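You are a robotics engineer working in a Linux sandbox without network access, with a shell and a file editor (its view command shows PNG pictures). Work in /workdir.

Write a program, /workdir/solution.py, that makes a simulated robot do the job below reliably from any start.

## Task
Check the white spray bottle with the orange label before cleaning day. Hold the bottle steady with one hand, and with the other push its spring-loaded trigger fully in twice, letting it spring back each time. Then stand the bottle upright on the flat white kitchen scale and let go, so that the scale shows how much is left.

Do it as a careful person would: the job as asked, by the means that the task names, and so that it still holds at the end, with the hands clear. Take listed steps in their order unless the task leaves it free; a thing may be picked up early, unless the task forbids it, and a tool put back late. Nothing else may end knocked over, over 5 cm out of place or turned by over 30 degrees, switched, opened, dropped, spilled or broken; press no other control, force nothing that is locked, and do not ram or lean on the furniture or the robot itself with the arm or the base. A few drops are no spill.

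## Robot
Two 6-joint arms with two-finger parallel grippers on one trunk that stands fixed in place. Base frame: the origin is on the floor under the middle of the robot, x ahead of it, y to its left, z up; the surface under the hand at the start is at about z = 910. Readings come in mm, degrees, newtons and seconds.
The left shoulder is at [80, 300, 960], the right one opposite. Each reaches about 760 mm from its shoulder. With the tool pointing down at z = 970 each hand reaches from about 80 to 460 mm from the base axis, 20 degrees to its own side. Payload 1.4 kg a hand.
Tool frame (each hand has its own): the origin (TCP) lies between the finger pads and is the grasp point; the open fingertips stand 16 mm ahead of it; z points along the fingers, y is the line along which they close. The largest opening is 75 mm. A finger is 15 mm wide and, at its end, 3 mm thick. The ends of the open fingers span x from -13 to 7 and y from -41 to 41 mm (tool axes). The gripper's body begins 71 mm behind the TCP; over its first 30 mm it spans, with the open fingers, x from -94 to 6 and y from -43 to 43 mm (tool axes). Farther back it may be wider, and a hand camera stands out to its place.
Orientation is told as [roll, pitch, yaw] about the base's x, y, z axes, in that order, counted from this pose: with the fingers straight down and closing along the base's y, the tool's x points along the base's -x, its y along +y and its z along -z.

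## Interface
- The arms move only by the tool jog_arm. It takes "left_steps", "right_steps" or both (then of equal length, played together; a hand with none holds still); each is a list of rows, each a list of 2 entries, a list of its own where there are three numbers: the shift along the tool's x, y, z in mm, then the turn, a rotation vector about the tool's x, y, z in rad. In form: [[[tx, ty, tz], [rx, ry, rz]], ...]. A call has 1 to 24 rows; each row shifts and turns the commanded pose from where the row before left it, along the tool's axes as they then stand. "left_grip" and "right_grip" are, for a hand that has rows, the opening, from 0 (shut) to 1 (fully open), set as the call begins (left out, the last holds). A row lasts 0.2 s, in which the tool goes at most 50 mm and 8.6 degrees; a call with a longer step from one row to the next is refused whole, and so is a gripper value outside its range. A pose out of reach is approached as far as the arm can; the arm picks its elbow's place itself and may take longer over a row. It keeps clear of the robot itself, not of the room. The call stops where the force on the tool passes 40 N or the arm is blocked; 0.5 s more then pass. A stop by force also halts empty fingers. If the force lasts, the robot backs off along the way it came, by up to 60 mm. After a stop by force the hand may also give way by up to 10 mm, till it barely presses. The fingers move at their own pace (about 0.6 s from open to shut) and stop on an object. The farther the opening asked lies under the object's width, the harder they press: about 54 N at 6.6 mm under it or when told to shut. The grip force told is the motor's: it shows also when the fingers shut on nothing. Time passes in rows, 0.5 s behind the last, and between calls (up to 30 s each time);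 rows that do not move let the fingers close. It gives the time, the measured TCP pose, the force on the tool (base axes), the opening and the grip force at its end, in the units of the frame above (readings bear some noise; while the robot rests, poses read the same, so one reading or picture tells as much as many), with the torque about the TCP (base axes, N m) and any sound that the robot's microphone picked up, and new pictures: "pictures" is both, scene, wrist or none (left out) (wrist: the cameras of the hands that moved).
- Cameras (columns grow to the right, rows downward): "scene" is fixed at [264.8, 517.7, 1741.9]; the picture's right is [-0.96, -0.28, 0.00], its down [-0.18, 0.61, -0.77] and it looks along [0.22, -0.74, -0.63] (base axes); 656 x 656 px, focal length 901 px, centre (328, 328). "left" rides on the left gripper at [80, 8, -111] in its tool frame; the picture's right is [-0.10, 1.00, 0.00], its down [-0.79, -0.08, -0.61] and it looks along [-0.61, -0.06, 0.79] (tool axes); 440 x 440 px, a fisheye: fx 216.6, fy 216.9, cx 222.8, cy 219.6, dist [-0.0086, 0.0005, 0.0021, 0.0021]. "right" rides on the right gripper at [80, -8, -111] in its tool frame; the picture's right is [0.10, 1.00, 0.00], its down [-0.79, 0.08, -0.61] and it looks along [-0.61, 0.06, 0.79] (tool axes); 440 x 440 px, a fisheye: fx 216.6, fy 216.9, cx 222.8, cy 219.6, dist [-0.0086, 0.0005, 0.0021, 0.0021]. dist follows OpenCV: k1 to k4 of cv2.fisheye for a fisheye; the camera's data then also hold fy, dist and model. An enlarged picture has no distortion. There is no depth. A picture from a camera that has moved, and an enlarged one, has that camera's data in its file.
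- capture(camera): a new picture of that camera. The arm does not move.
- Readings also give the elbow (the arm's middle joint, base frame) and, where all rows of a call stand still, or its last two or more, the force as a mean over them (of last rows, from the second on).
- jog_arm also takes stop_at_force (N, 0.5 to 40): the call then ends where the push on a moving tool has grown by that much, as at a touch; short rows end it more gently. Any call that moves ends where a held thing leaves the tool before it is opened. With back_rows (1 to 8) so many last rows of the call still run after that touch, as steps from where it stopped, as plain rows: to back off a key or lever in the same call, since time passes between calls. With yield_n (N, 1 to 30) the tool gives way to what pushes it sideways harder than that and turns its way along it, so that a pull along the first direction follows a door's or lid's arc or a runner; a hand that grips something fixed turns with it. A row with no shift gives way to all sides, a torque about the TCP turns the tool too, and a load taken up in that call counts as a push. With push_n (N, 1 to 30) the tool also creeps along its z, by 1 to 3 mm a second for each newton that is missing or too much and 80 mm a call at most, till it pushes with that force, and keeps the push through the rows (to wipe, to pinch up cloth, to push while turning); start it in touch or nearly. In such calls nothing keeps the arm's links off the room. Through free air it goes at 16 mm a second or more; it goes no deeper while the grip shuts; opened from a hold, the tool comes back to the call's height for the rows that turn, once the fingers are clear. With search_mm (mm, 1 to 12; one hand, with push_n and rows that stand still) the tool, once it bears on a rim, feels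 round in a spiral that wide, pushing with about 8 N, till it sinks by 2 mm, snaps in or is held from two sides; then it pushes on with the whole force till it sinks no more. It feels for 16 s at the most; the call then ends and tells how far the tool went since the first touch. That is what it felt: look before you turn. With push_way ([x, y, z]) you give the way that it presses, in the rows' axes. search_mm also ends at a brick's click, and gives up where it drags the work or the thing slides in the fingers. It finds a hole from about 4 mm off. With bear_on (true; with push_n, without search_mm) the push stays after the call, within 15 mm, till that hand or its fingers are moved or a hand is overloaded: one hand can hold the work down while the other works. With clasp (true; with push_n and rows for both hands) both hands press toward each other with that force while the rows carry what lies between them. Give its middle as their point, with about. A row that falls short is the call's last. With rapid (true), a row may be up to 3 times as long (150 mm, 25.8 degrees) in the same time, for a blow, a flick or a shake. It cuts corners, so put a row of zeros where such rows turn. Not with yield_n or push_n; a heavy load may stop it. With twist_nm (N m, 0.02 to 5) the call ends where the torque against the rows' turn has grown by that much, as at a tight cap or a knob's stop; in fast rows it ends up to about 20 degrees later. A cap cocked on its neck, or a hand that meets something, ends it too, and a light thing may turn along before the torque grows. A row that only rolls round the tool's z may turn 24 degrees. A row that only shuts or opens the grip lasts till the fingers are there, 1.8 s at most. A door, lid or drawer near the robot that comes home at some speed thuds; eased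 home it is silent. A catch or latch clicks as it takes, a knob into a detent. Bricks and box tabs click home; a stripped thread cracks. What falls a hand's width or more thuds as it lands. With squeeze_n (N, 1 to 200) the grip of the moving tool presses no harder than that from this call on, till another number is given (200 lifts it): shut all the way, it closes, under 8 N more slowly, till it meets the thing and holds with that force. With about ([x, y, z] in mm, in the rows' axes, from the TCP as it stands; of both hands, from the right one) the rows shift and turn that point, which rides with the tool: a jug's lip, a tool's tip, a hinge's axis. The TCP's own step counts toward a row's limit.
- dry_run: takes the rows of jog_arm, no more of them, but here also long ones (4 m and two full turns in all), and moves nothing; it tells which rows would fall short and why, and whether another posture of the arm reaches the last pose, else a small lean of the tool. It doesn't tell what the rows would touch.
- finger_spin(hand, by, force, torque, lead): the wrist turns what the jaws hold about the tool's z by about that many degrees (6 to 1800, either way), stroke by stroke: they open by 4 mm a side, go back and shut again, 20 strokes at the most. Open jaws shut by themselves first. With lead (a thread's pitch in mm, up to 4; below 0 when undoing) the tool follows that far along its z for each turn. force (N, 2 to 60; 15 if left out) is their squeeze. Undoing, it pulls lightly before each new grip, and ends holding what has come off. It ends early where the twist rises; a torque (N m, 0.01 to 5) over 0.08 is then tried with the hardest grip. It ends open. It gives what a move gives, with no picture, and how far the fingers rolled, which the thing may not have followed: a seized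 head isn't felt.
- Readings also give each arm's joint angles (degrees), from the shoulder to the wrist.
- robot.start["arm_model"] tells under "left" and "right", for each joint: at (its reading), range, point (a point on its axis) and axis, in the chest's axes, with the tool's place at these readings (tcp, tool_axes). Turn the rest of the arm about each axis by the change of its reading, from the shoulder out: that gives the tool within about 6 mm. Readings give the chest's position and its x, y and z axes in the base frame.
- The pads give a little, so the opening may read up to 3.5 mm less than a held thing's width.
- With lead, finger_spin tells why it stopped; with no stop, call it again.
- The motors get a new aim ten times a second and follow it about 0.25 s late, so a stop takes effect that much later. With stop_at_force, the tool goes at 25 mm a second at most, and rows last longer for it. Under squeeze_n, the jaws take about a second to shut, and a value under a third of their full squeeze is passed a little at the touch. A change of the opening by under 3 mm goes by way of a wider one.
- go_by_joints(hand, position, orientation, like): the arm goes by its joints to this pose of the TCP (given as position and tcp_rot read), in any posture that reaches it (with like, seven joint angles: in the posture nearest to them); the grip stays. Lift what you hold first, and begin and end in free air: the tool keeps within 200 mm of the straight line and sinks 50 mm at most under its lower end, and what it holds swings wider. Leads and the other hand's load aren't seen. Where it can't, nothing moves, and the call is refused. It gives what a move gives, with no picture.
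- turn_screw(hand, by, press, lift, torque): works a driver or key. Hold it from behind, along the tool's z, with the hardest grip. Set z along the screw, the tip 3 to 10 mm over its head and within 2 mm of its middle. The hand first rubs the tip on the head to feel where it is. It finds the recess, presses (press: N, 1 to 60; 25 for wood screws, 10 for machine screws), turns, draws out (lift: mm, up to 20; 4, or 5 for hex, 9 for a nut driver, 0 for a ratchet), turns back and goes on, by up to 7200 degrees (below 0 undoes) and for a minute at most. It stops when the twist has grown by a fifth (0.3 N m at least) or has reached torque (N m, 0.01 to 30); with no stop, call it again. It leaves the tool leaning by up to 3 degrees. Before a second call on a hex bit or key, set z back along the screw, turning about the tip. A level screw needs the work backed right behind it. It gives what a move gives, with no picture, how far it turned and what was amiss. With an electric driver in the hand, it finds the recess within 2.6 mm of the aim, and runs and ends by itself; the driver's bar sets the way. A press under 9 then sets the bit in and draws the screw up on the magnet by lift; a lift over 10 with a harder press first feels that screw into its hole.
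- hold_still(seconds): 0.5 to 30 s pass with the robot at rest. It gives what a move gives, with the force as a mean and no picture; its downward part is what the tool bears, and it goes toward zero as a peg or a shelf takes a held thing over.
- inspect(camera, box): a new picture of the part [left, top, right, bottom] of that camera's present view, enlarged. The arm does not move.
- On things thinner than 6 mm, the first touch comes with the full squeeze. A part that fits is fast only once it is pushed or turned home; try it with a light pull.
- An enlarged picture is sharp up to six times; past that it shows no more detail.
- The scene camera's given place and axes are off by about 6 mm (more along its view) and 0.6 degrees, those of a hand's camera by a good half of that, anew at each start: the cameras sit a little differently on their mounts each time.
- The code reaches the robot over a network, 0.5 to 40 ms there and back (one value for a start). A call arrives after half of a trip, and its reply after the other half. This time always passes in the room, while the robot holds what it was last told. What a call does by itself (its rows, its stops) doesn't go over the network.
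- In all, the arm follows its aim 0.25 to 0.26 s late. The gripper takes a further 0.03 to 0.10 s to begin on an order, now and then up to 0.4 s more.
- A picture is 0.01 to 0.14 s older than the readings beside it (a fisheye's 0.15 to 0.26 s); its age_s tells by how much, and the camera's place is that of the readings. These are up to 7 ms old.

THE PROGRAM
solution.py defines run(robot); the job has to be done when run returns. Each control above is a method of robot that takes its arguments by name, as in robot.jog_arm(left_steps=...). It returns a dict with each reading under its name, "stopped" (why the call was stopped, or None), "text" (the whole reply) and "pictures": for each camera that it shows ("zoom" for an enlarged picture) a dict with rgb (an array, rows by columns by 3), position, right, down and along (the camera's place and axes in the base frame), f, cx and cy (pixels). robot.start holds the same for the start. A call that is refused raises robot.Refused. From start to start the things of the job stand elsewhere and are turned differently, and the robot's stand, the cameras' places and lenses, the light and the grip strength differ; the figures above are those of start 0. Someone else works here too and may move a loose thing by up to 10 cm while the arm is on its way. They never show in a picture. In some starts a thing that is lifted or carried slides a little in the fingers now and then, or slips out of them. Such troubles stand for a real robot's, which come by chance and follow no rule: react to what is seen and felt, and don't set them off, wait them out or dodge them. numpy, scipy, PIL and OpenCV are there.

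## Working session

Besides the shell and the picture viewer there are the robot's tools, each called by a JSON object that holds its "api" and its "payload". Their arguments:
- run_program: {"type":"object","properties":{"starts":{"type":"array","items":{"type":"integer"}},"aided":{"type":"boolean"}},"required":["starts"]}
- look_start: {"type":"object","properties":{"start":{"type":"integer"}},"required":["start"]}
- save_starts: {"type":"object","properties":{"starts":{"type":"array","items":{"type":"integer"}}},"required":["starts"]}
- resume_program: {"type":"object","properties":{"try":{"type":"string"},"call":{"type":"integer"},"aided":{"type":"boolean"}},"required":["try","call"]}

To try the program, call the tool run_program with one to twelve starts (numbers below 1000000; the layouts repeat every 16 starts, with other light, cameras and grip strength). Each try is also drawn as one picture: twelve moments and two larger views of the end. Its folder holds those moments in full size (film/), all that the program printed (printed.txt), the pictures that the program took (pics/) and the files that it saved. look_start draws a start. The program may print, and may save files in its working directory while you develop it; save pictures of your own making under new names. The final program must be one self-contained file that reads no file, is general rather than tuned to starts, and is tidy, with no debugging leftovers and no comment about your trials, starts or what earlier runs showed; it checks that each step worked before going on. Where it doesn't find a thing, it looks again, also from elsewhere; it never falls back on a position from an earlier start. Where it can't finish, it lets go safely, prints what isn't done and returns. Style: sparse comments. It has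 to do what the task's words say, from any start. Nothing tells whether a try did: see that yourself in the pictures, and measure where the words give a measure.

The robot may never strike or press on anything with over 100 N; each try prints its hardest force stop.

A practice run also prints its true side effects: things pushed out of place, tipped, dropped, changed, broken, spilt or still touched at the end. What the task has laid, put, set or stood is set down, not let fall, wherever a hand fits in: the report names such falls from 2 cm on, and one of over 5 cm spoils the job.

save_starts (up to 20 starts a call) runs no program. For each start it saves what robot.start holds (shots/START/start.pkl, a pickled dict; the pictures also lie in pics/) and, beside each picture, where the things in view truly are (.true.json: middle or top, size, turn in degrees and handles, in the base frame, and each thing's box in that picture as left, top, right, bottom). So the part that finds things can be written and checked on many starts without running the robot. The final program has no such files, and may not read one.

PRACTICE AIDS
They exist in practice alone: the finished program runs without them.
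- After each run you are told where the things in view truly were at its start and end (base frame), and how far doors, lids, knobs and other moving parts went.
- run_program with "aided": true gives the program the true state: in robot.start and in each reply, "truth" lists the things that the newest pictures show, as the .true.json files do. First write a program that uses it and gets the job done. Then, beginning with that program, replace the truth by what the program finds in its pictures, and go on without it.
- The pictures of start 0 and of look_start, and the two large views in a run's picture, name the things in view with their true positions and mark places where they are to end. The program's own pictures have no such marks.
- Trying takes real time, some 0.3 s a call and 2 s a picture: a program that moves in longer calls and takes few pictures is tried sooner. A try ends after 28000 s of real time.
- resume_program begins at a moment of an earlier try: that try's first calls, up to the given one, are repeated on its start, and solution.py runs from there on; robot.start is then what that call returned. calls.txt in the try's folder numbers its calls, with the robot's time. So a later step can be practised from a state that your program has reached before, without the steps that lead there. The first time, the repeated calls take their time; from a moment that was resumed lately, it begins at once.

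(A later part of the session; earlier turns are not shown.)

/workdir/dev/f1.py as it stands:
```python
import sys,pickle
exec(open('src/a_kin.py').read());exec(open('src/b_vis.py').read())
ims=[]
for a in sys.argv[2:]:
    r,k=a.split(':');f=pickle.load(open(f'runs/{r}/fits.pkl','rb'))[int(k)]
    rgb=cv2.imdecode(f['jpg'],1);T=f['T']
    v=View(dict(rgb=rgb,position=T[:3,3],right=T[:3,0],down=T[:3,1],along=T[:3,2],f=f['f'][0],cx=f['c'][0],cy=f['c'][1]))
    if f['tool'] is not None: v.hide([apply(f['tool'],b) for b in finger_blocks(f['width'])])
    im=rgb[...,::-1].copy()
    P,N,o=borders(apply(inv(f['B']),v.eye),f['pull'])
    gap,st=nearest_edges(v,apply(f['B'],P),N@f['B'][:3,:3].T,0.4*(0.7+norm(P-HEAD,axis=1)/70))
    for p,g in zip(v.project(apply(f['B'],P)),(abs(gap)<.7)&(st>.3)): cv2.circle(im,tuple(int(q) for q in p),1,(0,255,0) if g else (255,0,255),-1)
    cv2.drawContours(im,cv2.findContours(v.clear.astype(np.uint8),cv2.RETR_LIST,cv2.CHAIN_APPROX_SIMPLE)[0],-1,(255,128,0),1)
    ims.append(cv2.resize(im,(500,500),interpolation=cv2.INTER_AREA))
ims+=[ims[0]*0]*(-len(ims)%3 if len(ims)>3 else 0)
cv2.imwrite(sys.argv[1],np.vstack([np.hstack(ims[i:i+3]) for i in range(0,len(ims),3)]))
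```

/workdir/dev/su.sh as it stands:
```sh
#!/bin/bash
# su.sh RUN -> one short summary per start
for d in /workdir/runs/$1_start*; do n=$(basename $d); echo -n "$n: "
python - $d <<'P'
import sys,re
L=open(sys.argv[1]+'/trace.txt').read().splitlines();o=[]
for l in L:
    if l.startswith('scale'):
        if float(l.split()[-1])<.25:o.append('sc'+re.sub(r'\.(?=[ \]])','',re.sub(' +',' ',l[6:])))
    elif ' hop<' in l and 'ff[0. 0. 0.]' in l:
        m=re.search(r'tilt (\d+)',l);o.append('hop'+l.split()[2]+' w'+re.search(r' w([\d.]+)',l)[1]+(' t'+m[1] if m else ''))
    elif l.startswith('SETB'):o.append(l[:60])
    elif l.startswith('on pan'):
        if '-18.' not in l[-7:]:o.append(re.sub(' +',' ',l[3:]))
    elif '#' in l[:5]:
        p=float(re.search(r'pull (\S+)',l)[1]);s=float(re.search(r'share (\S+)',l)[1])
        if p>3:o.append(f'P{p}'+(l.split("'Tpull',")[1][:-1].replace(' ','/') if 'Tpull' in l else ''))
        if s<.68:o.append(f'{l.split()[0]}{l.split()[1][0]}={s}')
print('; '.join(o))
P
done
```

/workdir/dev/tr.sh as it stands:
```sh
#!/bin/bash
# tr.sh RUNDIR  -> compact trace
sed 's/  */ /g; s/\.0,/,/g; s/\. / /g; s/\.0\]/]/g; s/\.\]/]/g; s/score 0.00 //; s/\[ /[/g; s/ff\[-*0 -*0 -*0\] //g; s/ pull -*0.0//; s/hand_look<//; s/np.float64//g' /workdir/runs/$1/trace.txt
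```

{"api": "run_program", "payload": {"starts": [17,18,19,21,22,23,24,25,26,28,29,30], "aided": true}}

```text
start 17: the program ran to its end; ended at 93 s after 74 calls; force stops 0; side effects: none; picture: runs/020_start17/film.png
truly, at the start (base frame, mm): spray bottle middle [551.0, 11.0, 1045.0], turned 74.0 degrees; spray bottle trigger middle [542.0, -25.0, 1135.0], turned to -0.0 degrees (shut 0.0, open 20.0); kitchen scale pan top [578.0, -256.0, 928.0], turned -90.0 degrees; kitchen scale tare button middle [474.0, -311.0, 929.0], slid to -0.0 (shut 0.0, open 2.0); washing machine power button middle [442.0, -342.0, 760.0], slid to -0.0 (shut 0.0, open 2.0); washing machine program dial middle [434.0, -187.0, 776.0], turned to 0.0 degrees (shut 0.0, open 315.0); kitchen scale middle [560.0, -256.0, 919.0], turned -90.0 degrees; washing machine soap drawer middle [525.0, -6.0, 770.0], slid to 0.0 (shut 0.0, open 200.0)
truly, at the end (base frame, mm): spray bottle middle [574.0, -249.0, 1063.0], turned 38.0 degrees; spray bottle trigger middle [545.0, -272.0, 1153.0], turned to -0.0 degrees (shut 0.0, open 20.0); kitchen scale pan top [578.0, -256.0, 928.0], turned -90.0 degrees; kitchen scale tare button middle [474.0, -311.0, 929.0], slid to -0.0 (shut 0.0, open 2.0); kitchen scale middle [560.0, -256.0, 919.0], turned -90.0 degrees; washing machine power button middle [442.0, -342.0, 760.0], slid to -0.0 (shut 0.0, open 2.0); washing machine program dial middle [434.0, -187.0, 776.0], turned to 0.0 degrees (shut 0.0, open 315.0); washing machine start button middle [442.0, -447.0, 760.0], slid to -0.0 (shut 0.0, open 2.0); washing machine soap drawer middle [525.0, -6.0, 770.0], slid to 0.0 (shut 0.0, open 200.0)
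truly, parts that move: spray bottle trigger turns from 0 (shut) to 20 (open) degrees: -0 at the start, -0 to 20 on the way, -0 at the end; kitchen scale tare button slides from 0 (shut) to 2 (open) mm: -0 at the start, -0 to -0 on the way, -0 at the end; washing machine power button slides from 0 (shut) to 2 (open) mm: -0 at the start, -0 to -0 on the way, -0 at the end; washing machine program dial turns from 0 (shut) to 315 (open) degrees: 0 at the start, 0 to 0 on the way, 0 at the end; washing machine soap drawer slides from 0 (shut) to 200 (open) mm: 0 at the start, 0 to 0 on the way, 0 at the end; washer inlet tap turns from 0 (shut) to 90 (open) degrees: 90 at the start, 90 to 90 on the way, 90 at the end; washer mains rocker turns from -7 (shut) to 7 (open) degrees: 7 at the start, 7 to 7 on the way, 7 at the end; washing machine start button slides from 0 (shut) to 2 (open) mm: -0 at the start, -0 to -0 on the way, -0 at the end
Done: the trigger was pushed twice and the bottle stands on the scale.

start 18: the program ran to its end; ended at 118 s after 94 calls; force stops 0; side effects: none; picture: runs/020_start18/film.png
truly, at the start (base frame, mm): spray bottle middle [590.0, 69.0, 1045.0], turned 90.0 degrees; spray bottle trigger middle [590.0, 33.0, 1135.0], turned to -0.0 degrees (shut 0.0, open 20.0); kitchen scale pan top [555.0, -150.0, 928.0], turned -90.0 degrees; kitchen scale tare button middle [451.0, -205.0, 929.0], slid to -0.0 (shut 0.0, open 2.0); kitchen scale middle [537.0, -150.0, 919.0], turned -90.0 degrees; laundry detergent middle [810.0, -330.0, 1051.0], turned -98.0 degrees; washing machine program dial middle [384.0, -137.0, 776.0], turned to 0.0 degrees (shut 0.0, open 315.0); lid middle [810.0, -330.0, 1176.0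], turned -98.0 degrees; washing machine soap drawer middle [475.0, 44.0, 770.0], slid to 0.0 (shut 0.0, open 200.0); measuring jug middle [777.0, 20.0, 982.0], turned -120.0 degrees
truly, at the end (base frame, mm): spray bottle middle [550.0, -144.0, 1063.0], turned 54.0 degrees; spray bottle trigger middle [528.0, -174.0, 1153.0], turned to -0.0 degrees (shut 0.0, open 20.0); kitchen scale pan top [555.0, -150.0, 928.0], turned -90.0 degrees; kitchen scale tare button middle [451.0, -205.0, 929.0], slid to -0.0 (shut 0.0, open 2.0); kitchen scale middle [537.0, -150.0, 919.0], turned -90.0 degrees; washing machine program dial middle [384.0, -137.0, 776.0], turned to 0.0 degrees (shut 0.0, open 315.0); washing machine soap drawer middle [475.0, 44.0, 770.0], slid to 0.0 (shut 0.0, open 200.0); laundry detergent middle [810.0, -330.0, 1051.0], turned -98.0 degrees; lid middle [810.0, -330.0, 1176.0], turned -98.0 degrees
truly, parts that move: spray bottle trigger turns from 0 (shut) to 20 (open) degrees: -0 at the start, -0 to 20 on the way, -0 at the end; kitchen scale tare button slides from 0 (shut) to 2 (open) mm: -0 at the start, -0 to -0 on the way, -0 at the end; washing machine program dial turns from 0 (shut) to 315 (open) degrees: 0 at the start, 0 to 0 on the way, 0 at the end; washing machine soap drawer slides from 0 (shut) to 200 (open) mm: 0 at the start, 0 to 0 on the way, 0 at the end; washer mains rocker turns from -7 (shut) to 7 (open) degrees: 7 at the start, 7 to 7 on the way, 7 at the end; washer inlet tap turns from 0 (shut) to 90 (open) degrees: 90 at the start, 90 to 90 on the way, 90 at the end
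Done: the trigger was pushed twice and the bottle stands on the scale.

start 19: the program ran to its end; ended at 110 s after 84 calls; force stops 0; side effects: none; picture: runs/020_start19/film.png
truly, at the start (base frame, mm): spray bottle middle [581.0, -15.0, 1045.0], turned 77.0 degrees; spray bottle trigger middle [573.0, -51.0, 1135.0], turned to -0.0 degrees (shut 0.0, open 20.0); kitchen scale pan top [528.0, -234.0, 928.0], turned -90.0 degrees; kitchen scale tare button middle [424.0, -289.0, 929.0], slid to -0.0 (shut 0.0, open 2.0); kitchen scale middle [510.0, -234.0, 919.0], turned -90.0 degrees; laundry detergent middle [810.0, -330.0, 1051.0], turned -98.0 degrees; washing machine program dial middle [384.0, -137.0, 776.0], turned to 0.0 degrees (shut 0.0, open 315.0); lid middle [810.0, -330.0, 1176.0], turned -98.0 degrees; measuring jug middle [750.0, -65.0, 982.0], turned -120.0 degrees; washing machine soap drawer middle [475.0, 44.0, 770.0], slid to 0.0 (shut 0.0, open 200.0)
truly, at the end (base frame, mm): spray bottle middle [510.0, -235.0, 1063.0], turned 34.0 degrees; spray bottle trigger middle [480.0, -256.0, 1153.0], turned to -0.0 degrees (shut 0.0, open 20.0); kitchen scale pan top [528.0, -234.0, 928.0], turned -90.0 degrees; kitchen scale tare button middle [424.0, -289.0, 929.0], slid to -0.0 (shut 0.0, open 2.0); kitchen scale middle [510.0, -234.0, 919.0], turned -90.0 degrees; washing machine program dial middle [384.0, -137.0, 776.0], turned to 0.0 degrees (shut 0.0, open 315.0); washing machine soap drawer middle [475.0, 44.0, 770.0], slid to 0.0 (shut 0.0, open 200.0); laundry detergent middle [810.0, -330.0, 1051.0], turned -98.0 degrees; measuring jug middle [750.0, -65.0, 982.0], turned -120.0 degrees; lid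 middle [810.0, -330.0, 1176.0], turned -98.0 degrees
truly, parts that move: spray bottle trigger turns from 0 (shut) to 20 (open) degrees: -0 at the start, -0 to 20 on the way, -0 at the end; kitchen scale tare button slides from 0 (shut) to 2 (open) mm: -0 at the start, -0 to -0 on the way, -0 at the end; washing machine program dial turns from 0 (shut) to 315 (open) degrees: 0 at the start, 0 to 0 on the way, 0 at the end; washing machine soap drawer slides from 0 (shut) to 200 (open) mm: 0 at the start, 0 to 0 on the way, 0 at the end; washer inlet tap turns from 0 (shut) to 90 (open) degrees: 90 at the start, 90 to 90 on the way, 90 at the end; washer mains rocker turns from -7 (shut) to 7 (open) degrees: 7 at the start, 7 to 7 on the way, 7 at the end
Done: the trigger was pushed twice and the bottle stands on the scale.

start 21: the program ran to its end; ended at 112 s after 84 calls; force stops 0; side effects: none; picture: runs/020_start21/film.png
truly, at the start (base frame, mm): spray bottle middle [612.0, 129.0, 1045.0], turned 77.0 degrees; spray bottle trigger middle [604.0, 93.0, 1135.0], turned to -0.0 degrees (shut 0.0, open 20.0); kitchen scale pan top [578.0, -170.0, 928.0], turned -90.0 degrees; kitchen scale tare button middle [474.0, -225.0, 929.0], slid to -0.0 (shut 0.0, open 2.0); washing machine power button middle [442.0, -342.0, 760.0], slid to -0.0 (shut 0.0, open 2.0); washing machine program dial middle [434.0, -187.0, 776.0], turned to 0.0 degrees (shut 0.0, open 315.0); washing machine start button middle [442.0, -447.0, 760.0], slid to -0.0 (shut 0.0, open 2.0); kitchen scale middle [560.0, -170.0, 919.0], turned -90.0 degrees; washing machine soap drawer middle [525.0, -6.0, 770.0], slid to 0.0 (shut 0.0, open 200.0)
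truly, at the end (base frame, mm): spray bottle middle [575.0, -165.0, 1063.0], turned 47.0 degrees; spray bottle trigger middle [550.0, -192.0, 1153.0], turned to -0.0 degrees (shut 0.0, open 20.0); kitchen scale pan top [578.0, -170.0, 928.0], turned -90.0 degrees; kitchen scale tare button middle [474.0, -225.0, 929.0], slid to -0.0 (shut 0.0, open 2.0); kitchen scale middle [560.0, -170.0, 919.0], turned -90.0 degrees; washing machine power button middle [442.0, -342.0, 760.0], slid to -0.0 (shut 0.0, open 2.0); washing machine program dial middle [434.0, -187.0, 776.0], turned to 0.0 degrees (shut 0.0, open 315.0); washing machine start button middle [442.0, -447.0, 760.0], slid to -0.0 (shut 0.0, open 2.0); washing machine soap drawer middle [525.0, -6.0, 770.0], slid to 0.0 (shut 0.0, open 200.0)
truly, parts that move: spray bottle trigger turns from 0 (shut) to 20 (open) degrees: -0 at the start, -0 to 20 on the way, -0 at the end; kitchen scale tare button slides from 0 (shut) to 2 (open) mm: -0 at the start, -0 to -0 on the way, -0 at the end; washing machine power button slides from 0 (shut) to 2 (open) mm: -0 at the start, -0 to -0 on the way, -0 at the end; washing machine program dial turns from 0 (shut) to 315 (open) degrees: 0 at the start, 0 to 0 on the way, 0 at the end; washing machine start button slides from 0 (shut) to 2 (open) mm: -0 at the start, -0 to -0 on the way, -0 at the end; washing machine soap drawer slides from 0 (shut) to 200 (open) mm: 0 at the start, 0 to 0 on the way, 0 at the end; tap spout turns from 0 (shut) to 60 (open) degrees: 0 at the start, 0 to 0 on the way, 0 at the end; washer mains rocker turns from -7 (shut) to 7 (open) degrees: 7 at the start, 7 to 7 on the way, 7 at the end
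Done: the trigger was pushed twice and the bottle stands on the scale.

start 22: the program ran to its end; ended at 85 s after 73 calls; force stops 0; side effects: none; picture: runs/020_start22/film.png
truly, at the start (base frame, mm): spray bottle middle [548.0, 89.0, 1045.0], turned -55.0 degrees; spray bottle trigger middle [526.0, 119.0, 1135.0], turned to -0.0 degrees (shut 0.0, open 20.0); kitchen scale pan top [528.0, -98.0, 928.0], turned -90.0 degrees; kitchen scale tare button middle [424.0, -153.0, 929.0], slid to -0.0 (shut 0.0, open 2.0); kitchen scale middle [510.0, -98.0, 919.0], turned -90.0 degrees; laundry detergent middle [810.0, -330.0, 1051.0], turned -98.0 degrees; washing machine program dial middle [384.0, -137.0, 776.0], turned to 0.0 degrees (shut 0.0, open 315.0); lid middle [810.0, -330.0, 1176.0], turned -98.0 degrees; washing machine soap drawer middle [475.0, 44.0, 770.0], slid to 0.0 (shut 0.0, open 200.0)
truly, at the end (base frame, mm): spray bottle middle [526.0, -94.0, 1063.0], turned -72.0 degrees; spray bottle trigger middle [515.0, -59.0, 1153.0], turned to -0.0 degrees (shut 0.0, open 20.0); kitchen scale pan top [528.0, -98.0, 928.0], turned -90.0 degrees; kitchen scale tare button middle [424.0, -153.0, 929.0], slid to -0.0 (shut 0.0, open 2.0); kitchen scale middle [510.0, -98.0, 919.0], turned -90.0 degrees; washing machine program dial middle [384.0, -137.0, 776.0], turned to 0.0 degrees (shut 0.0, open 315.0); washing machine soap drawer middle [475.0, 44.0, 770.0], slid to 0.0 (shut 0.0, open 200.0); laundry detergent middle [810.0, -330.0, 1051.0], turned -98.0 degrees; measuring jug middle [750.0, 72.0, 982.0], turned -120.0 degrees
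truly, parts that move: spray bottle trigger turns from 0 (shut) to 20 (open) degrees: -0 at the start, -0 to 20 on the way, -0 at the end; kitchen scale tare button slides from 0 (shut) to 2 (open) mm: -0 at the start, -0 to -0 on the way, -0 at the end; washing machine program dial turns from 0 (shut) to 315 (open) degrees: 0 at the start, 0 to 0 on the way, 0 at the end; washing machine soap drawer slides from 0 (shut) to 200 (open) mm: 0 at the start, 0 to 0 on the way, 0 at the end; washer inlet tap turns from 0 (shut) to 90 (open) degrees: 90 at the start, 90 to 90 on the way, 90 at the end; washer mains rocker turns from -7 (shut) to 7 (open) degrees: 7 at the start, 7 to 7 on the way, 7 at the end
Done: the trigger was pushed twice and the bottle stands on the scale.

start 23: the program ran to its end; ended at 87 s after 67 calls; force stops 0; side effects: none; picture: runs/020_start23/film.png
truly, at the start (base frame, mm): spray bottle middle [549.0, 4.0, 1045.0], turned -112.0 degrees; spray bottle trigger middle [562.0, 38.0, 1135.0], turned to -0.0 degrees (shut 0.0, open 20.0); kitchen scale pan top [528.0, -203.0, 928.0], turned -90.0 degrees; kitchen scale tare button middle [424.0, -258.0, 929.0], slid to -0.0 (shut 0.0, open 2.0); kitchen scale middle [510.0, -203.0, 919.0], turned -90.0 degrees; laundry detergent middle [810.0, -330.0, 1051.0], turned -98.0 degrees; lid middle [810.0, -330.0, 1176.0], turned -98.0 degrees; measuring jug middle [750.0, -33.0, 982.0], turned -120.0 degrees; washing machine soap drawer middle [475.0, 44.0, 770.0], slid to 0.0 (shut 0.0, open 200.0)
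truly, at the end (base frame, mm): spray bottle middle [525.0, -208.0, 1063.0], turned -126.0 degrees; spray bottle trigger middle [547.0, -178.0, 1153.0], turned to -0.0 degrees (shut 0.0, open 20.0); kitchen scale pan top [528.0, -203.0, 928.0], turned -90.0 degrees; kitchen scale tare button middle [424.0, -258.0, 929.0], slid to -0.0 (shut 0.0, open 2.0); kitchen scale middle [510.0, -203.0, 919.0], turned -90.0 degrees; washing machine power button middle [392.0, -292.0, 760.0], slid to -0.0 (shut 0.0, open 2.0); washing machine start button middle [392.0, -397.0, 760.0], slid to -0.0 (shut 0.0, open 2.0); washing machine program dial middle [384.0, -137.0, 776.0], turned to 0.0 degrees (shut 0.0, open 315.0); washing machine soap drawer middle [475.0, 44.0, 770.0], slid to 0.0 (shut 0.0, open 200.0); laundry detergent middle [810.0, -330.0, 1051.0], turned -98.0 degrees
truly, parts that move: spray bottle trigger turns from 0 (shut) to 20 (open) degrees: -0 at the start, -0 to 20 on the way, -0 at the end; kitchen scale tare button slides from 0 (shut) to 2 (open) mm: -0 at the start, -0 to -0 on the way, -0 at the end; washing machine soap drawer slides from 0 (shut) to 200 (open) mm: 0 at the start, 0 to 0 on the way, 0 at the end; washer inlet tap turns from 0 (shut) to 90 (open) degrees: 90 at the start, 90 to 90 on the way, 90 at the end; washer mains rocker turns from -7 (shut) to 7 (open) degrees: 7 at the start, 7 to 7 on the way, 7 at the end; washing machine power button slides from 0 (shut) to 2 (open) mm: -0 at the start, -0 to -0 on the way, -0 at the end; washing machine start button slides from 0 (shut) to 2 (open) mm: -0 at the start, -0 to -0 on the way, -0 at the end; washing machine program dial turns from 0 (shut) to 315 (open) degrees: 0 at the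 start, 0 to 0 on the way, 0 at the end
Done: the trigger was pushed twice and the bottle stands on the scale.

start 24: the program ran to its end; ended at 116 s after 87 calls; force stops 0; side effects: none; picture: runs/020_start24/film.png
truly, at the start (base frame, mm): spray bottle middle [555.0, 180.0, 1045.0], turned 137.0 degrees; spray bottle trigger middle [582.0, 155.0, 1135.0], turned to -0.0 degrees (shut 0.0, open 20.0); kitchen scale pan top [578.0, -138.0, 928.0], turned -90.0 degrees; washing machine power button middle [442.0, -342.0, 760.0], slid to -0.0 (shut 0.0, open 2.0); washing machine program dial middle [434.0, -187.0, 776.0], turned to 0.0 degrees (shut 0.0, open 315.0); kitchen scale tare button middle [474.0, -193.0, 929.0], slid to -0.0 (shut 0.0, open 2.0); washing machine start button middle [442.0, -447.0, 760.0], slid to -0.0 (shut 0.0, open 2.0); kitchen scale middle [560.0, -138.0, 919.0], turned -90.0 degrees; washing machine soap drawer middle [525.0, -6.0, 770.0], slid to 0.0 (shut 0.0, open 200.0)
truly, at the end (base frame, mm): spray bottle middle [576.0, -138.0, 1063.0], turned 63.0 degrees; spray bottle trigger middle [560.0, -171.0, 1153.0], turned to -0.0 degrees (shut 0.0, open 20.0); kitchen scale pan top [578.0, -138.0, 928.0], turned -90.0 degrees; kitchen scale tare button middle [474.0, -193.0, 929.0], slid to -0.0 (shut 0.0, open 2.0); kitchen scale middle [560.0, -138.0, 919.0], turned -90.0 degrees; washing machine program dial middle [434.0, -187.0, 776.0], turned to 0.0 degrees (shut 0.0, open 315.0); washing machine power button middle [442.0, -342.0, 760.0], slid to -0.0 (shut 0.0, open 2.0); washing machine start button middle [442.0, -447.0, 760.0], slid to -0.0 (shut 0.0, open 2.0); washing machine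 soap drawer middle [525.0, -6.0, 770.0], slid to 0.0 (shut 0.0, open 200.0)
truly, parts that move: spray bottle trigger turns from 0 (shut) to 20 (open) degrees: -0 at the start, -0 to 20 on the way, -0 at the end; washing machine power button slides from 0 (shut) to 2 (open) mm: -0 at the start, -0 to -0 on the way, -0 at the end; washing machine program dial turns from 0 (shut) to 315 (open) degrees: 0 at the start, 0 to 0 on the way, 0 at the end; kitchen scale tare button slides from 0 (shut) to 2 (open) mm: -0 at the start, -0 to -0 on the way, -0 at the end; washing machine start button slides from 0 (shut) to 2 (open) mm: -0 at the start, -0 to -0 on the way, -0 at the end; washing machine soap drawer slides from 0 (shut) to 200 (open) mm: 0 at the start, 0 to 0 on the way, 0 at the end; tap spout turns from 0 (shut) to 60 (open) degrees: 0 at the start, 0 to 0 on the way, 0 at the end; washer mains rocker turns from -7 (shut) to 7 (open) degrees: 7 at the start, 7 to 7 on the way, 7 at the end
Done: the trigger was pushed twice and the bottle stands on the scale.

start 25: the program ran to its end; ended at 86 s after 68 calls; force stops 0; side effects: none; picture: runs/020_start25/film.png
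truly, at the start (base frame, mm): spray bottle middle [510.0, -50.0, 1045.0], turned -153.0 degrees; spray bottle trigger middle [543.0, -33.0, 1135.0], turned to -0.0 degrees (shut 0.0, open 20.0); kitchen scale pan top [528.0, -291.0, 928.0], turned -90.0 degrees; kitchen scale tare button middle [424.0, -346.0, 929.0], slid to -0.0 (shut 0.0, open 2.0); kitchen scale middle [510.0, -291.0, 919.0], turned -90.0 degrees; washing machine program dial middle [384.0, -237.0, 776.0], turned to 0.0 degrees (shut 0.0, open 315.0)
truly, at the end (base frame, mm): spray bottle middle [526.0, -286.0, 1063.0], turned -128.0 degrees; spray bottle trigger middle [549.0, -257.0, 1153.0], turned to -0.0 degrees (shut 0.0, open 20.0); kitchen scale pan top [528.0, -291.0, 928.0], turned -90.0 degrees; kitchen scale tare button middle [424.0, -346.0, 929.0], slid to -0.0 (shut 0.0, open 2.0); kitchen scale middle [510.0, -291.0, 919.0], turned -90.0 degrees; washing machine program dial middle [384.0, -237.0, 776.0], turned to 0.0 degrees (shut 0.0, open 315.0); washing machine power button middle [392.0, -392.0, 760.0], slid to -0.0 (shut 0.0, open 2.0); washing machine start button middle [392.0, -497.0, 760.0], slid to -0.0 (shut 0.0, open 2.0); washing machine soap drawer middle [475.0, -56.0, 770.0], slid to 0.0 (shut 0.0, open 200.0); measuring jug middle [750.0, -121.0, 982.0], turned -120.0 degrees; laundry detergent middle [810.0, -430.0, 1051.0], turned -98.0 degrees
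truly, parts that move: spray bottle trigger turns from 0 (shut) to 20 (open) degrees: -0 at the start, -0 to 20 on the way, -0 at the end; kitchen scale tare button slides from 0 (shut) to 2 (open) mm: -0 at the start, -0 to -0 on the way, -0 at the end; washing machine program dial turns from 0 (shut) to 315 (open) degrees: 0 at the start, 0 to 0 on the way, 0 at the end; washing machine soap drawer slides from 0 (shut) to 200 (open) mm: 0 at the start, 0 to 0 on the way, 0 at the end; washer inlet tap turns from 0 (shut) to 90 (open) degrees: 90 at the start, 90 to 90 on the way, 90 at the end; washer mains rocker turns from -7 (shut) to 7 (open) degrees: 7 at the start, 7 to 7 on the way, 7 at the end; washing machine power button slides from 0 (shut) to 2 (open) mm: -0 at the start, -0 to -0 on the way, -0 at the end; washing machine start button slides from 0 (shut) to 2 (open) mm: -0 at the start, -0 to -0 on the way, -0 at the end
Done: the trigger was pushed twice and the bottle stands on the scale.

start 26: the program ran to its end; ended at 143 s after 113 calls; force stops 0; side effects: none; picture: runs/020_start26/film.png
truly, at the start (base frame, mm): spray bottle middle [566.0, 40.0, 1045.0], turned 8.0 degrees; spray bottle trigger middle [529.0, 34.0, 1135.0], turned to -0.0 degrees (shut 0.0, open 20.0); kitchen scale pan top [578.0, -127.0, 928.0], turned -90.0 degrees; washing machine power button middle [442.0, -292.0, 760.0], slid to -0.0 (shut 0.0, open 2.0); kitchen scale tare button middle [474.0, -182.0, 929.0], slid to -0.0 (shut 0.0, open 2.0); washing machine start button middle [442.0, -397.0, 760.0], slid to -0.0 (shut 0.0, open 2.0); washing machine program dial middle [434.0, -137.0, 776.0], turned to 0.0 degrees (shut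 0.0, open 315.0); kitchen scale middle [560.0, -127.0, 919.0], turned -90.0 degrees; washing machine soap drawer middle [525.0, 44.0, 770.0], slid to 0.0 (shut 0.0, open 200.0)
truly, at the end (base frame, mm): spray bottle middle [575.0, -131.0, 1063.0], turned -88.0 degrees; spray bottle trigger middle [574.0, -94.0, 1153.0], turned to -0.0 degrees (shut 0.0, open 20.0); kitchen scale pan top [578.0, -127.0, 928.0], turned -90.0 degrees; kitchen scale tare button middle [474.0, -182.0, 929.0], slid to -0.0 (shut 0.0, open 2.0); washing machine power button middle [442.0, -292.0, 760.0], slid to -0.0 (shut 0.0, open 2.0); kitchen scale middle [560.0, -127.0, 919.0], turned -90.0 degrees; washing machine start button middle [442.0, -397.0, 760.0], slid to -0.0 (shut 0.0, open 2.0); washing machine program dial middle [434.0, -137.0, 776.0], turned to 0.0 degrees (shut 0.0, open 315.0); washing machine soap drawer middle [525.0, 44.0, 770.0], slid to 0.0 (shut 0.0, open 200.0)
truly, parts that move: spray bottle trigger turns from 0 (shut) to 20 (open) degrees: -0 at the start, -0 to 20 on the way, -0 at the end; washing machine power button slides from 0 (shut) to 2 (open) mm: -0 at the start, -0 to -0 on the way, -0 at the end; kitchen scale tare button slides from 0 (shut) to 2 (open) mm: -0 at the start, -0 to -0 on the way, -0 at the end; washing machine start button slides from 0 (shut) to 2 (open) mm: -0 at the start, -0 to -0 on the way, -0 at the end; washing machine program dial turns from 0 (shut) to 315 (open) degrees: 0 at the start, 0 to 0 on the way, 0 at the end; washing machine soap drawer slides from 0 (shut) to 200 (open) mm: 0 at the start, 0 to 0 on the way, 0 at the end; washer inlet tap turns from 0 (shut) to 90 (open) degrees: 90 at the start,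 90 to 90 on the way, 90 at the end; washer mains rocker turns from -7 (shut) to 7 (open) degrees: 7 at the start, 7 to 7 on the way, 7 at the end
Setback: a move was stopped (stopped in row 17 (left hand): the held thing left the tool; the commanded pose is now the measured one)
Setback: the bottle is not where it was
Done: the trigger was pushed twice and the bottle stands on the scale.

start 28: the program ran to its end; ended at 123 s after 99 calls; force stops 0; side effects: none; picture: runs/020_start28/film.png
truly, at the start (base frame, mm): spray bottle middle [511.0, 40.0, 1045.0], turned -163.0 degrees; spray bottle trigger middle [546.0, 51.0, 1135.0], turned to -0.0 degrees (shut 0.0, open 20.0); kitchen scale pan top [528.0, -226.0, 928.0], turned -90.0 degrees; kitchen scale tare button middle [424.0, -281.0, 929.0], slid to -0.0 (shut 0.0, open 2.0); kitchen scale middle [510.0, -226.0, 919.0], turned -90.0 degrees; washing machine program dial middle [384.0, -187.0, 776.0], turned to 0.0 degrees (shut 0.0, open 315.0); laundry detergent middle [810.0, -380.0, 1051.0], turned -98.0 degrees; lid middle [810.0, -380.0, 1176.0], turned -98.0 degrees; measuring jug middle [750.0, -56.0, 982.0], turned -120.0 degrees; washing machine soap drawer middle [475.0, -6.0, 770.0], slid to 0.0 (shut 0.0, open 200.0)
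truly, at the end (base frame, mm): spray bottle middle [529.0, -223.0, 1063.0], turned -147.0 degrees; spray bottle trigger middle [560.0, -203.0, 1153.0], turned to -0.0 degrees (shut 0.0, open 20.0); kitchen scale pan top [528.0, -226.0, 928.0], turned -90.0 degrees; kitchen scale tare button middle [424.0, -281.0, 929.0], slid to -0.0 (shut 0.0, open 2.0); kitchen scale middle [510.0, -226.0, 919.0], turned -90.0 degrees; washing machine program dial middle [384.0, -187.0, 776.0], turned to 0.0 degrees (shut 0.0, open 315.0); washing machine soap drawer middle [475.0, -6.0, 770.0], slid to 0.0 (shut 0.0, open 200.0); laundry detergent middle [810.0, -380.0, 1051.0], turned -98.0 degrees; measuring jug middle [750.0, -56.0, 982.0], turned -120.0 degrees
truly, parts that move: spray bottle trigger turns from 0 (shut) to 20 (open) degrees: -0 at the start, -0 to 20 on the way, -0 at the end; kitchen scale tare button slides from 0 (shut) to 2 (open) mm: -0 at the start, -0 to -0 on the way, -0 at the end; washing machine program dial turns from 0 (shut) to 315 (open) degrees: 0 at the start, 0 to 0 on the way, 0 at the end; washing machine soap drawer slides from 0 (shut) to 200 (open) mm: 0 at the start, 0 to 0 on the way, 0 at the end; washer inlet tap turns from 0 (shut) to 90 (open) degrees: 90 at the start, 90 to 90 on the way, 90 at the end; washer mains rocker turns from -7 (shut) to 7 (open) degrees: 7 at the start, 7 to 7 on the way, 7 at the end
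Setback: the bottle does not stand in the middle of the scale
Done: the trigger was pushed twice and the bottle stands on the scale.

start 29: the program ran to its end; ended at 147 s after 119 calls; force stops 0; side effects: none; picture: runs/020_start29/film.png
truly, at the start (base frame, mm): spray bottle middle [583.0, 35.0, 1045.0], turned 35.0 degrees; spray bottle trigger middle [553.0, 13.0, 1135.0], turned to -0.0 degrees (shut 0.0, open 20.0); kitchen scale pan top [578.0, -256.0, 928.0], turned -90.0 degrees; kitchen scale tare button middle [474.0, -311.0, 929.0], slid to -0.0 (shut 0.0, open 2.0); washing machine power button middle [442.0, -292.0, 760.0], slid to -0.0 (shut 0.0, open 2.0); washing machine start button middle [442.0, -397.0, 760.0], slid to -0.0 (shut 0.0, open 2.0); washing machine program dial middle [434.0, -137.0, 776.0], turned to 0.0 degrees (shut 0.0, open 315.0); kitchen scale middle [560.0, -256.0, 919.0], turned -90.0 degrees; washing machine soap drawer middle [525.0, 44.0, 770.0], slid to 0.0 (shut 0.0, open 200.0)
truly, at the end (base frame, mm): spray bottle middle [576.0, -260.0, 1063.0], turned 43.0 degrees; spray bottle trigger middle [549.0, -285.0, 1153.0], turned to -0.0 degrees (shut 0.0, open 20.0); kitchen scale pan top [578.0, -256.0, 928.0], turned -90.0 degrees; kitchen scale tare button middle [474.0, -311.0, 929.0], slid to -0.0 (shut 0.0, open 2.0); kitchen scale middle [560.0, -256.0, 919.0], turned -90.0 degrees; washing machine start button middle [442.0, -397.0, 760.0], slid to -0.0 (shut 0.0, open 2.0); washing machine power button middle [442.0, -292.0, 760.0], slid to -0.0 (shut 0.0, open 2.0); washing machine program dial middle [434.0, -137.0, 776.0], turned to 0.0 degrees (shut 0.0, open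 315.0); washing machine soap drawer middle [525.0, 44.0, 770.0], slid to 0.0 (shut 0.0, open 200.0)
truly, parts that move: spray bottle trigger turns from 0 (shut) to 20 (open) degrees: -0 at the start, -0 to 20 on the way, -0 at the end; kitchen scale tare button slides from 0 (shut) to 2 (open) mm: -0 at the start, -0 to -0 on the way, -0 at the end; washing machine power button slides from 0 (shut) to 2 (open) mm: -0 at the start, -0 to -0 on the way, -0 at the end; washing machine start button slides from 0 (shut) to 2 (open) mm: -0 at the start, -0 to -0 on the way, -0 at the end; washing machine program dial turns from 0 (shut) to 315 (open) degrees: 0 at the start, 0 to 0 on the way, 0 at the end; washing machine soap drawer slides from 0 (shut) to 200 (open) mm: 0 at the start, 0 to 0 on the way, 0 at the end; washer inlet tap turns from 0 (shut) to 90 (open) degrees: 90 at the start, 90 to 90 on the way, 90 at the end; washer mains rocker turns from -7 (shut) to 7 (open) degrees: 7 at the start, 7 to 7 on the way, 7 at the end
Done: the trigger was pushed twice and the bottle stands on the scale.

start 30: the program ran to its end; ended at 132 s after 110 calls; force stops 0; side effects: none; picture: runs/020_start30/film.png
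truly, at the start (base frame, mm): spray bottle middle [520.0, 27.0, 1045.0], turned 109.0 degrees; spray bottle trigger middle [532.0, -8.0, 1135.0], turned to -0.0 degrees (shut 0.0, open 20.0); kitchen scale pan top [528.0, -287.0, 928.0], turned -90.0 degrees; kitchen scale middle [510.0, -287.0, 919.0], turned -90.0 degrees; kitchen scale tare button middle [424.0, -342.0, 929.0], slid to -0.0 (shut 0.0, open 2.0); measuring jug middle [750.0, -118.0, 982.0], turned -120.0 degrees; laundry detergent middle [810.0, -380.0, 1051.0], turned -98.0 degrees; lid middle [810.0, -380.0, 1176.0], turned -98.0 degrees; washing machine soap drawer middle [475.0, -6.0, 770.0], slid to 0.0 (shut 0.0, open 200.0)
truly, at the end (base frame, mm): spray bottle middle [521.0, -284.0, 1063.0], turned 34.0 degrees; spray bottle trigger middle [491.0, -304.0, 1153.0], turned to -0.0 degrees (shut 0.0, open 20.0); kitchen scale pan top [528.0, -287.0, 928.0], turned -90.0 degrees; kitchen scale tare button middle [424.0, -342.0, 929.0], slid to -0.0 (shut 0.0, open 2.0); kitchen scale middle [510.0, -287.0, 919.0], turned -90.0 degrees; washing machine power button middle [392.0, -342.0, 760.0], slid to -0.0 (shut 0.0, open 2.0); washing machine program dial middle [384.0, -187.0, 776.0], turned to 0.0 degrees (shut 0.0, open 315.0); washing machine start button middle [392.0, -447.0, 760.0], slid to -0.0 (shut 0.0, open 2.0); washing machine soap drawer middle [475.0, -6.0, 770.0], slid to 0.0 (shut 0.0, open 200.0); measuring jug middle [750.0, -118.0, 982.0], turned -120.0 degrees; laundry detergent middle [810.0, -380.0, 1051.0], turned -98.0 degrees
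truly, parts that move: spray bottle trigger turns from 0 (shut) to 20 (open) degrees: -0 at the start, -0 to 20 on the way, -0 at the end; kitchen scale tare button slides from 0 (shut) to 2 (open) mm: -0 at the start, -0 to -0 on the way, -0 at the end; washing machine soap drawer slides from 0 (shut) to 200 (open) mm: 0 at the start, 0 to 0 on the way, 0 at the end; washer inlet tap turns from 0 (shut) to 90 (open) degrees: 90 at the start, 90 to 90 on the way, 90 at the end; washer mains rocker turns from -7 (shut) to 7 (open) degrees: 7 at the start, 7 to 7 on the way, 7 at the end; washing machine power button slides from 0 (shut) to 2 (open) mm: -0 at the start, -0 to -0 on the way, -0 at the end; washing machine program dial turns from 0 (shut) to 315 (open) degrees: 0 at the start, 0 to 0 on the way, 0 at the end; washing machine start button slides from 0 (shut) to 2 (open) mm: -0 at the start, -0 to -0 on the way, -0 at the end
Done: the trigger was pushed twice and the bottle stands on the scale.
```

```bash
cd /workdir && dev/su.sh 020
```

```text
020_start17: P19.8/20.0; P19.8/20.0; sc[ 558 -242] 0 0.13; hopr w29.5 t1; pan [-2.7 8.8 0. ]
020_start18: #5s=0.22; sc[ 532 -138] 0 0.12; hopl w29.9 t1; #7s=0.25; sc[ 540 -138] 0 0.1; P19.7/20.0; P19.7/20.0; sc[ 534 -136] 0 0.2; sc[ 508 -112] -90 0.13; hopr w29.7 t1; sc[ 532 -136] 0 0.22; sc[ 532 -136] 0 0.21; #24r=0.0; #25r=0.0; #26r=0.0; #27r=0.0; pan [-14.2 -10.5 0. ]
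020_start19: hopl w29.7 t1; P20.3/20.0; P20.3/20.0; sc[ 500 -224] 0 0.14; hopr w29.2 t4; hopr w29.1 t3; pan [-13.3 -5.9 0. ]
020_start21: #5s=0.67; hopl w30.1 t0; #7s=0.6; P20.3/20.0; P20.3/20.0; sc[ 540 -168] 0 0.16; hopr w31.9 t1; hopr w32.1 t0; pan [-0.2 4.3 0. ]
020_start22: hopr w29.9 t1; sc[508 -92] 0 0.23; P20.1/20.0; P19.8/20.0; sc[508 -92] 0 0.23; hopr w29.9 t0; pan [-3.5 5.4 0. ]
020_start23: sc[ 518 -174] 0 0.16; hopr w29.8 t2; P17.8/20.0; P18.3/20.0; P18.2/20.0; P20.0/20.0; hopr w29.4 t3; pan [-4.5 -4.9 0. ]
020_start24: hopl w30.4 t6; P20.4/20.0; P20.5/20.0; sc[ 566 -148] 0 0.24; hopr w32.5 t5; hopr w32.5 t1; hopr w32.5 t1; pan [-1.4 0.6 0. ]
020_start25: sc[ 510 -268] 0 0.2; sc[ 508 -270] 0 0.18; hopr w29.7 t1; sc[ 512 -268] 0 0.19; P19.9/20.0; P20.0/20.0; sc[ 512 -268] 0 0.19; hopr w29.7 t1; hopr w29.7 t1; pan [-2.9 8.8 0. ]
020_start26: sc[552 400] -90 0.14; hopl w0.0 t0; SETBACK a move was stopped (stopped in row 17 (left hand): t; #11s=0.36; sc[ 566 -122] 0 0.24; hopl w19.0 t1; #12l=0.47; SETBACK the bottle is not where it was; sc[ 566 -122] 0 0.24; hopr w29.8 t1; sc[ 566 -122] 0 0.21; P19.5/20.0; P19.6/20.0; sc[ 566 -122] 0 0.21; hopr w29.2 t4; pan [-5.2 -3.8 0. ]
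020_start28: sc[370 92] 24 0.05; hopr w29.2 t1; sc[ 508 -234] 0 0.24; P19.5/20.0; P19.3/20.0; sc[ 508 -234] 0 0.24; hopr w29.2 t1; #18r=0.67; hopr w29.2 t8; hopr w29.2 t8; pan [30.2 14.2 0. ]; SETBACK the bottle does not stand in the middle of the scale; pan [30.2 14.2 0. ]; hopr w29.7 t1; pan [-0.8 -0.9 0. ]
020_start29: sc[ 738 -264] -12 0.05; hopr w31.7 t0; sc[ 548 -198] 0 0.17; #13s=0.63; sc[ 548 -194] 2 0.19; hopl w29.4 t1; #15s=0.5; P20.5/20.0; P20.2/20.0; sc[ 524 -224] -90 0.15; hopr w30.9 t0; hopr w30.9 t0; pan [-2.4 5.1 0. ]
020_start30: sc[ 516 -276] 0 0.19; sc[ 516 -276] 0 0.18; hopl w32.0 t1; #8s=0.64; sc[ 516 -276] 0 0.19; P21.4/20.0; P21.6/20.0; sc[ 516 -276] 0 0.19; sc[ 516 -276] 0 0.16; hopr w30.0 t1; #28s=0.36; sc[ 518 -276] 0 0.18; #29s=0.36; #30r=0.0; #31r=0.0; #32r=0.1; #33r=0.07; #34s=0.36; pan [5.2 6.1 0. ]
```

```bash
cd /workdir && dev/tr.sh 020_start26 | awk '/hop</{c=7} c&&c--' | grep -v '^ !!' | sed 's/ sc \[.*//' | cut -c1-170 | head -17; echo; dev/tr.sh 020_start28 | grep -A22 -m1 '#16' | grep -v '^scale\|^drift' | sed 's/ sc \[.*//' | cut -c1-170
```

```text
22.6 hop<stand_at l [574 43 1100] az 10 e[1.4 -0.2 0.2][0.2 0 0.1] ff[0 0 2.9] F[-4 1 -3] w31.9 | T [566, 40, 1045] phi -172 tilt 0 foot 910
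26.4 hop<stand_at l [554 60 1205] az -69 e[-6.3 2.7 107.9][-5.6 -14 12.2] F[4 -1 -0] w0.0 | T [552, 58, 1045] phi 133 tilt 0 foot 910
SETBACK a move was stopped (stopped in row 17 (left hand): the held thing left the tool; the commanded pose is now the measured one)
28.2 set_grip<release l [555 61 1207] az -69 e[1 0.7 2 ][-0.4 0 0.5] F[2 -0 -0] w37.9 | T [553, 59, 1045] phi 135 tilt 0 foot 910
29.9 set_grip<release l [556 61 1205] az -69 e[1.5 0.8 0.3][-0.2 0.6 0.5] F[3 0 0] w75.0 | T [552, 58, 1045] phi 135 tilt 0 foot 910
32.0 park<release l [511 168 1203] az -69 e[-1.5 -2.4 -1.1][-0 0.7 0.2] F[1 -0 -2] w75.0 | T [552, 58, 1045] phi 135 tilt 0 foot 910
35.5 swing<park l [380 301 1016] az 0 e[-4.9 1.5 5.8][0.5 0.3 -0.3] F[2 0 1] w75.0 | T [552, 58, 1045] phi 135 tilt 0 foot 910
49.6 hop<stand_at l [558 47 1101] az -46 e[0.2 0 1.3][-0.1 0.2 0.1] ff[0 0 2.9] F[-2 2 -4] w31.9 | T [552, 58, 1045] phi 135 tilt 0 foot 910
55.0 hop<stand_at l [551 64 1189] az -79 e[-8.7 3.4 91.5][-5.3 -13.4 4.1] F[2 0 15] w19.0 | T [554, 70, 1046] phi 106 tilt 1 foot 909
 #12 left check_hold share 0.47 head[533.7 81 1224.5] phi 101.4 tilt 16.3 neck[-0.9 -8.3 -10.3] tip[-26.2 -8.1 193.5] 
SETBACK the bottle is not where it was
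57.0 set_grip<release l [557 60 1101] az -79 e[-2.4 -0.9 3.9][-0.2 0.5 0.6] F[-1 -0 0] w37.1 | T [555, 67, 1045] phi 106 tilt 0 foot 910
58.7 set_grip<release l [557 60 1101] az -80 e[-2.8 -0.9 3.6][-0.1 0.5 0.4] F[-1 -1 0] w74.9 | T [555, 67, 1045] phi 106 tilt 0 foot 910
61.2 park<release l [536 173 1097] az -80 e[-4.2 -0.3 -0.4][0.3 1.1 -0 ] F[2 2 -2] w74.9 | T [555, 67, 1045] phi 106 tilt 0 foot 910
65.2 swing<park l [380 299 1014] az 0 e[-4.7 -0.6 4.3][0.4 0.2 0 ] F[2 1 1] w74.9 | T [555, 67, 1045] phi 106 tilt 0 foot 910
81.7 hop<stand_at r [559 67 1100] az 76 e[1.9 -0.5 1.9][0.3 -0.2 -0.4] ff[0 0 2.9] F[-0 1 0] w29.8 | T [555, 67, 1045] phi 106 tilt 0 foot 910
87.1 hop<stand_at r [519 59 1100] az 80 e[-1.4 -0.2 2.3][0.2 0.3 0.1] F[1 0 1] w29.8 | T [516, 56, 1045] phi 110 tilt 1 foot 909

 #16 right check_hold share 0.80 head[522.8 -66.5 1140.9] phi 90.5 tilt 0.8 neck[-0.6 -0.2 0.7] tip[13.9 -3.9 195.1] 
 #17 scene scene_look<check_hold score 0.98 share 0.94 head[518.5 -58.1 1147.1] phi 89.4 tilt 0.8 | T [525, -56, 1045] phi 89 tilt 1 foot 910 pull -0.0
65.9 hop<stand_at r [522 -67 1100] az 74 e[1 -0.7 2.9][0.5 0.3 -0.6] ff[0 0 2.9] F[4 0 -2] w29.2 | T [525, -56, 1045] phi 89 tilt 1 foot 910
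71.2 hop<stand_at r [526 -234 1116] az 34 e[0.5 0.5 0.6][0.1 0.3 0 ] F[-2 0 0] w29.2 | T [530, -221, 1063] phi 50 tilt 1 foot 928
 #18 right check_hold share 0.67 head[528.5 -231.6 1159.6] phi 41.0 tilt 9.1 neck[-3.8 2.4 -2.3] tip[16.8 -4.1 195.2] 
 #19 scene scene_look<check_hold score 0.90 share 0.93 head[521.6 -221.7 1165.4] phi 49.8 tilt 0.6 | T [530, -221, 1063] phi 50 tilt 1 foot 928 pull -0.0
73.3 hop<stand_at r [524 -235 1117] az 34 e[0.2 0.7 1.8][0.1 0.1 -0 ] ff[0 0 2.9] F[-0 -1 0] w29.2 | T [530, -221, 1063] phi 50 tilt 1 foot 928
78.7 hop<stand_at r [529 -234 1120] az 35 e[-1.2 0.6 3.1][0.2 -0.1 0.1] F[1 1 0] w29.2 | T [543, -218, 1067] phi 50 tilt 8 foot 925
79.4 hop<stand_at r [529 -234 1119] az 35 e[-1 0 2.1][0.2 0.1 0.2] F[0 0 2] w29.2 | T [542, -218, 1067] phi 50 tilt 8 foot 925
 #20 right check_hold share 0.68 head[527.1 -230.3 1171 ] phi 49.2 tilt 1.9 neck[-10.2 3.5 5.3] tip[10.6 -6.7 186.3] 
 #21 scene scene_look<check_hold score 0.94 share 0.93 head[520.8 -222.3 1167.9] phi 50.7 tilt 8.3 | T [542, -218, 1067] phi 50 tilt 8 foot 925 pull -0.0
83.2 set_grip<release r [529 -234 1119] az 35 e[-1 0.4 2.4][0.3 -0 0.1] F[-1 -0 -0] w37.6 | T [560, -207, 1063] phi 42 tilt 0 foot 928
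84.9 set_grip<release r [529 -234 1119] az 35 e[-0.9 0.3 2.4][0.3 -0 0.1] F[-1 0 0] w74.6 | T [560, -207, 1063] phi 42 tilt 0 foot 928
87.0 park<release r [435 -299 1115] az 35 e[-2.3 0.4 -1.8][-0.3 -0 -0.1] F[2 0 -1] w74.6 | T [560, -207, 1063] phi 42 tilt 0 foot 928
90.0 swing<park r [383 -301 1011] az -0 e[-2 -1.1 1 ][-0.3 -0.2 0.1] F[0 -2 -2] w74.6 | T [560, -207, 1063] phi 42 tilt 0 foot 928
 #22 scene scene_look<locate_bottle score 0.99 share 0.96 head[550.4 -207.8 1165.8] phi 42.1 tilt 0.5 | T [560, -207, 1063] phi 42 tilt 0 foot 928 pull -0.0
```

```bash
cd /workdir && dev/tr.sh 020_start30 | grep -E '#2[89]|#3[0-9]' | sed 's/ foot.*//' | cut -c1-150; dev/tr.sh 020_start18 | grep -E '#2[3-9]' | sed 's/ foot.*//' | cut -c1-120; python dev/f1.py /tmp/b.png 020_start30:29 020_start18:5 020_start28:18; python - <<'E'
import glob,json,cv2,numpy as np
def full(r,c): return [f for f in sorted(glob.glob(f'/workdir/runs/{r}/pics/*_{c}.png'))]
a=full('020_start18','scene');b=full('020_start18','right');c=full('020_start30','right')
print(a[-4:],b,c)
row=np.hstack([cv2.resize(cv2.imread(f),(500,500),interpolation=cv2.INTER_AREA) for f in (a[-3],a[-1],b[-1])])
cv2.imwrite('/tmp/a.png',np.vstack([cv2.imread('/tmp/b.png'),row]))
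E
```

```text
 #28 scene scene_look<locate_bottle score 0.89 share 0.36 head[607.8 49.2 1229.6] phi -116.0 tilt 5.0 | T [521, -284, 1063] phi -146 tilt 0
 #29 scene scene_look<locate_bottle score 0.89 share 0.36 head[607.8 49 1229.6] phi -116.0 tilt 5.0 | T [521, -284, 1063] phi -146 tilt 0
 #30 right hand_search<look_standing score 0.74 share 0.00 head[612.5 -309.8 1211.9] phi 0.0 tilt 0.0 neck[-241.9 -181.8 8.3] tip[-262.4 97.4 82.4] 
 #31 right hand_search<look_standing score 0.74 share 0.00 head[613.5 -309.3 1212.8] phi -15.0 tilt 0.0 neck[-243.3 -181.6 8 ] tip[-279.5 25.4 81.6] 
 #32 right hand_search<look_standing score 0.71 share 0.10 head[760.3 -349.4 1243.6] phi 4.4 tilt 4.3 neck[-370.9 -267.4 32.6] tip[-404.6 156.6 54.1] 
 #33 right hand_search<look_standing score 0.71 share 0.07 head[678.9 -342.2 1228.4] phi 2.0 tilt 4.1 neck[-296.9 -232.6 15.5] tip[-327.1 130 62.6] 
 #34 scene scene_look<locate_bottle score 0.89 share 0.36 head[607.7 48.8 1229.5] phi -116.0 tilt 5.0 | T [521, -284, 1063] phi -146 tilt 0
 #35 left hand_search<look_standing score 0.86 share 0.88 head[534.6 -277 1180.2] phi -145.2 tilt 2.4 neck[-345.1 -395.5 90.1] tip[-131.7 -506.9 126.2
 #23 scene scene_look<check_hold score 0.94 share 0.85 head[549.2 -131.5 1158.5] phi -126.4 tilt 0.8 | T [551, -145, 106
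 #24 right hand_search<look_standing score 0.87 share 0.00 head[805.6 -1.3 1136.8] phi 30.0 tilt 0.0 neck[-471.5 43.3 19
 #25 right hand_search<look_standing score 0.77 share 0.00 head[716.7 -39.6 1139.7] phi 30.0 tilt 0.0 neck[-384.7 37.6 1
 #26 right hand_search<look_standing score 0.63 share 0.00 head[642.8 -75.5 1142.1] phi 30.0 tilt 0.0 neck[-311.4 29 116
 #27 right hand_search<look_standing score 0.50 share 0.00 head[579.5 -104.3 1146.2] phi 30.0 tilt 0.0 neck[-249.9 23.5 
 #28 left hand_search<look_standing score 0.90 share 0.90 head[534.8 -146.8 1161.4] phi -127.4 tilt 2.5 neck[-297.8 -272
['/workdir/runs/020_start18/pics/088_scene.png', '/workdir/runs/020_start18/pics/089_scene.png', '/workdir/runs/020_start18/pics/091_scene.png', '/workdir/runs/020_start18/pics/104_scene.png'] ['/workdir/runs/020_start18/pics/000_right.png', '/workdir/runs/020_start18/pics/092_right.png'] ['/workdir/runs/020_start30/pics/000_right.png', '/workdir/runs/020_start30/pics/109_right.png']Traceback (most recent call last):
  File "/workdir/dev/f1.py", line 8, in <module>
    if f['tool'] is not None: v.hide([apply(f['tool'],b) for b in finger_blocks(f['width'])])
                                                                  ^^^^^^^^^^^^^
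NameError: name 'finger_blocks' is not defined
[ WARN:0@0.037] global loadsave.cpp:275 findDecoder imread_('/tmp/b.png'): can't open/read file: check file path/integrity
Traceback (most recent call last):
  File "<stdin>", line 6, in <module>
ValueError: all the input arrays must have same number of dimensions, but the array at index 0 has 2 dimension(s) and the array at index 1 has 3 dimension(s)
```

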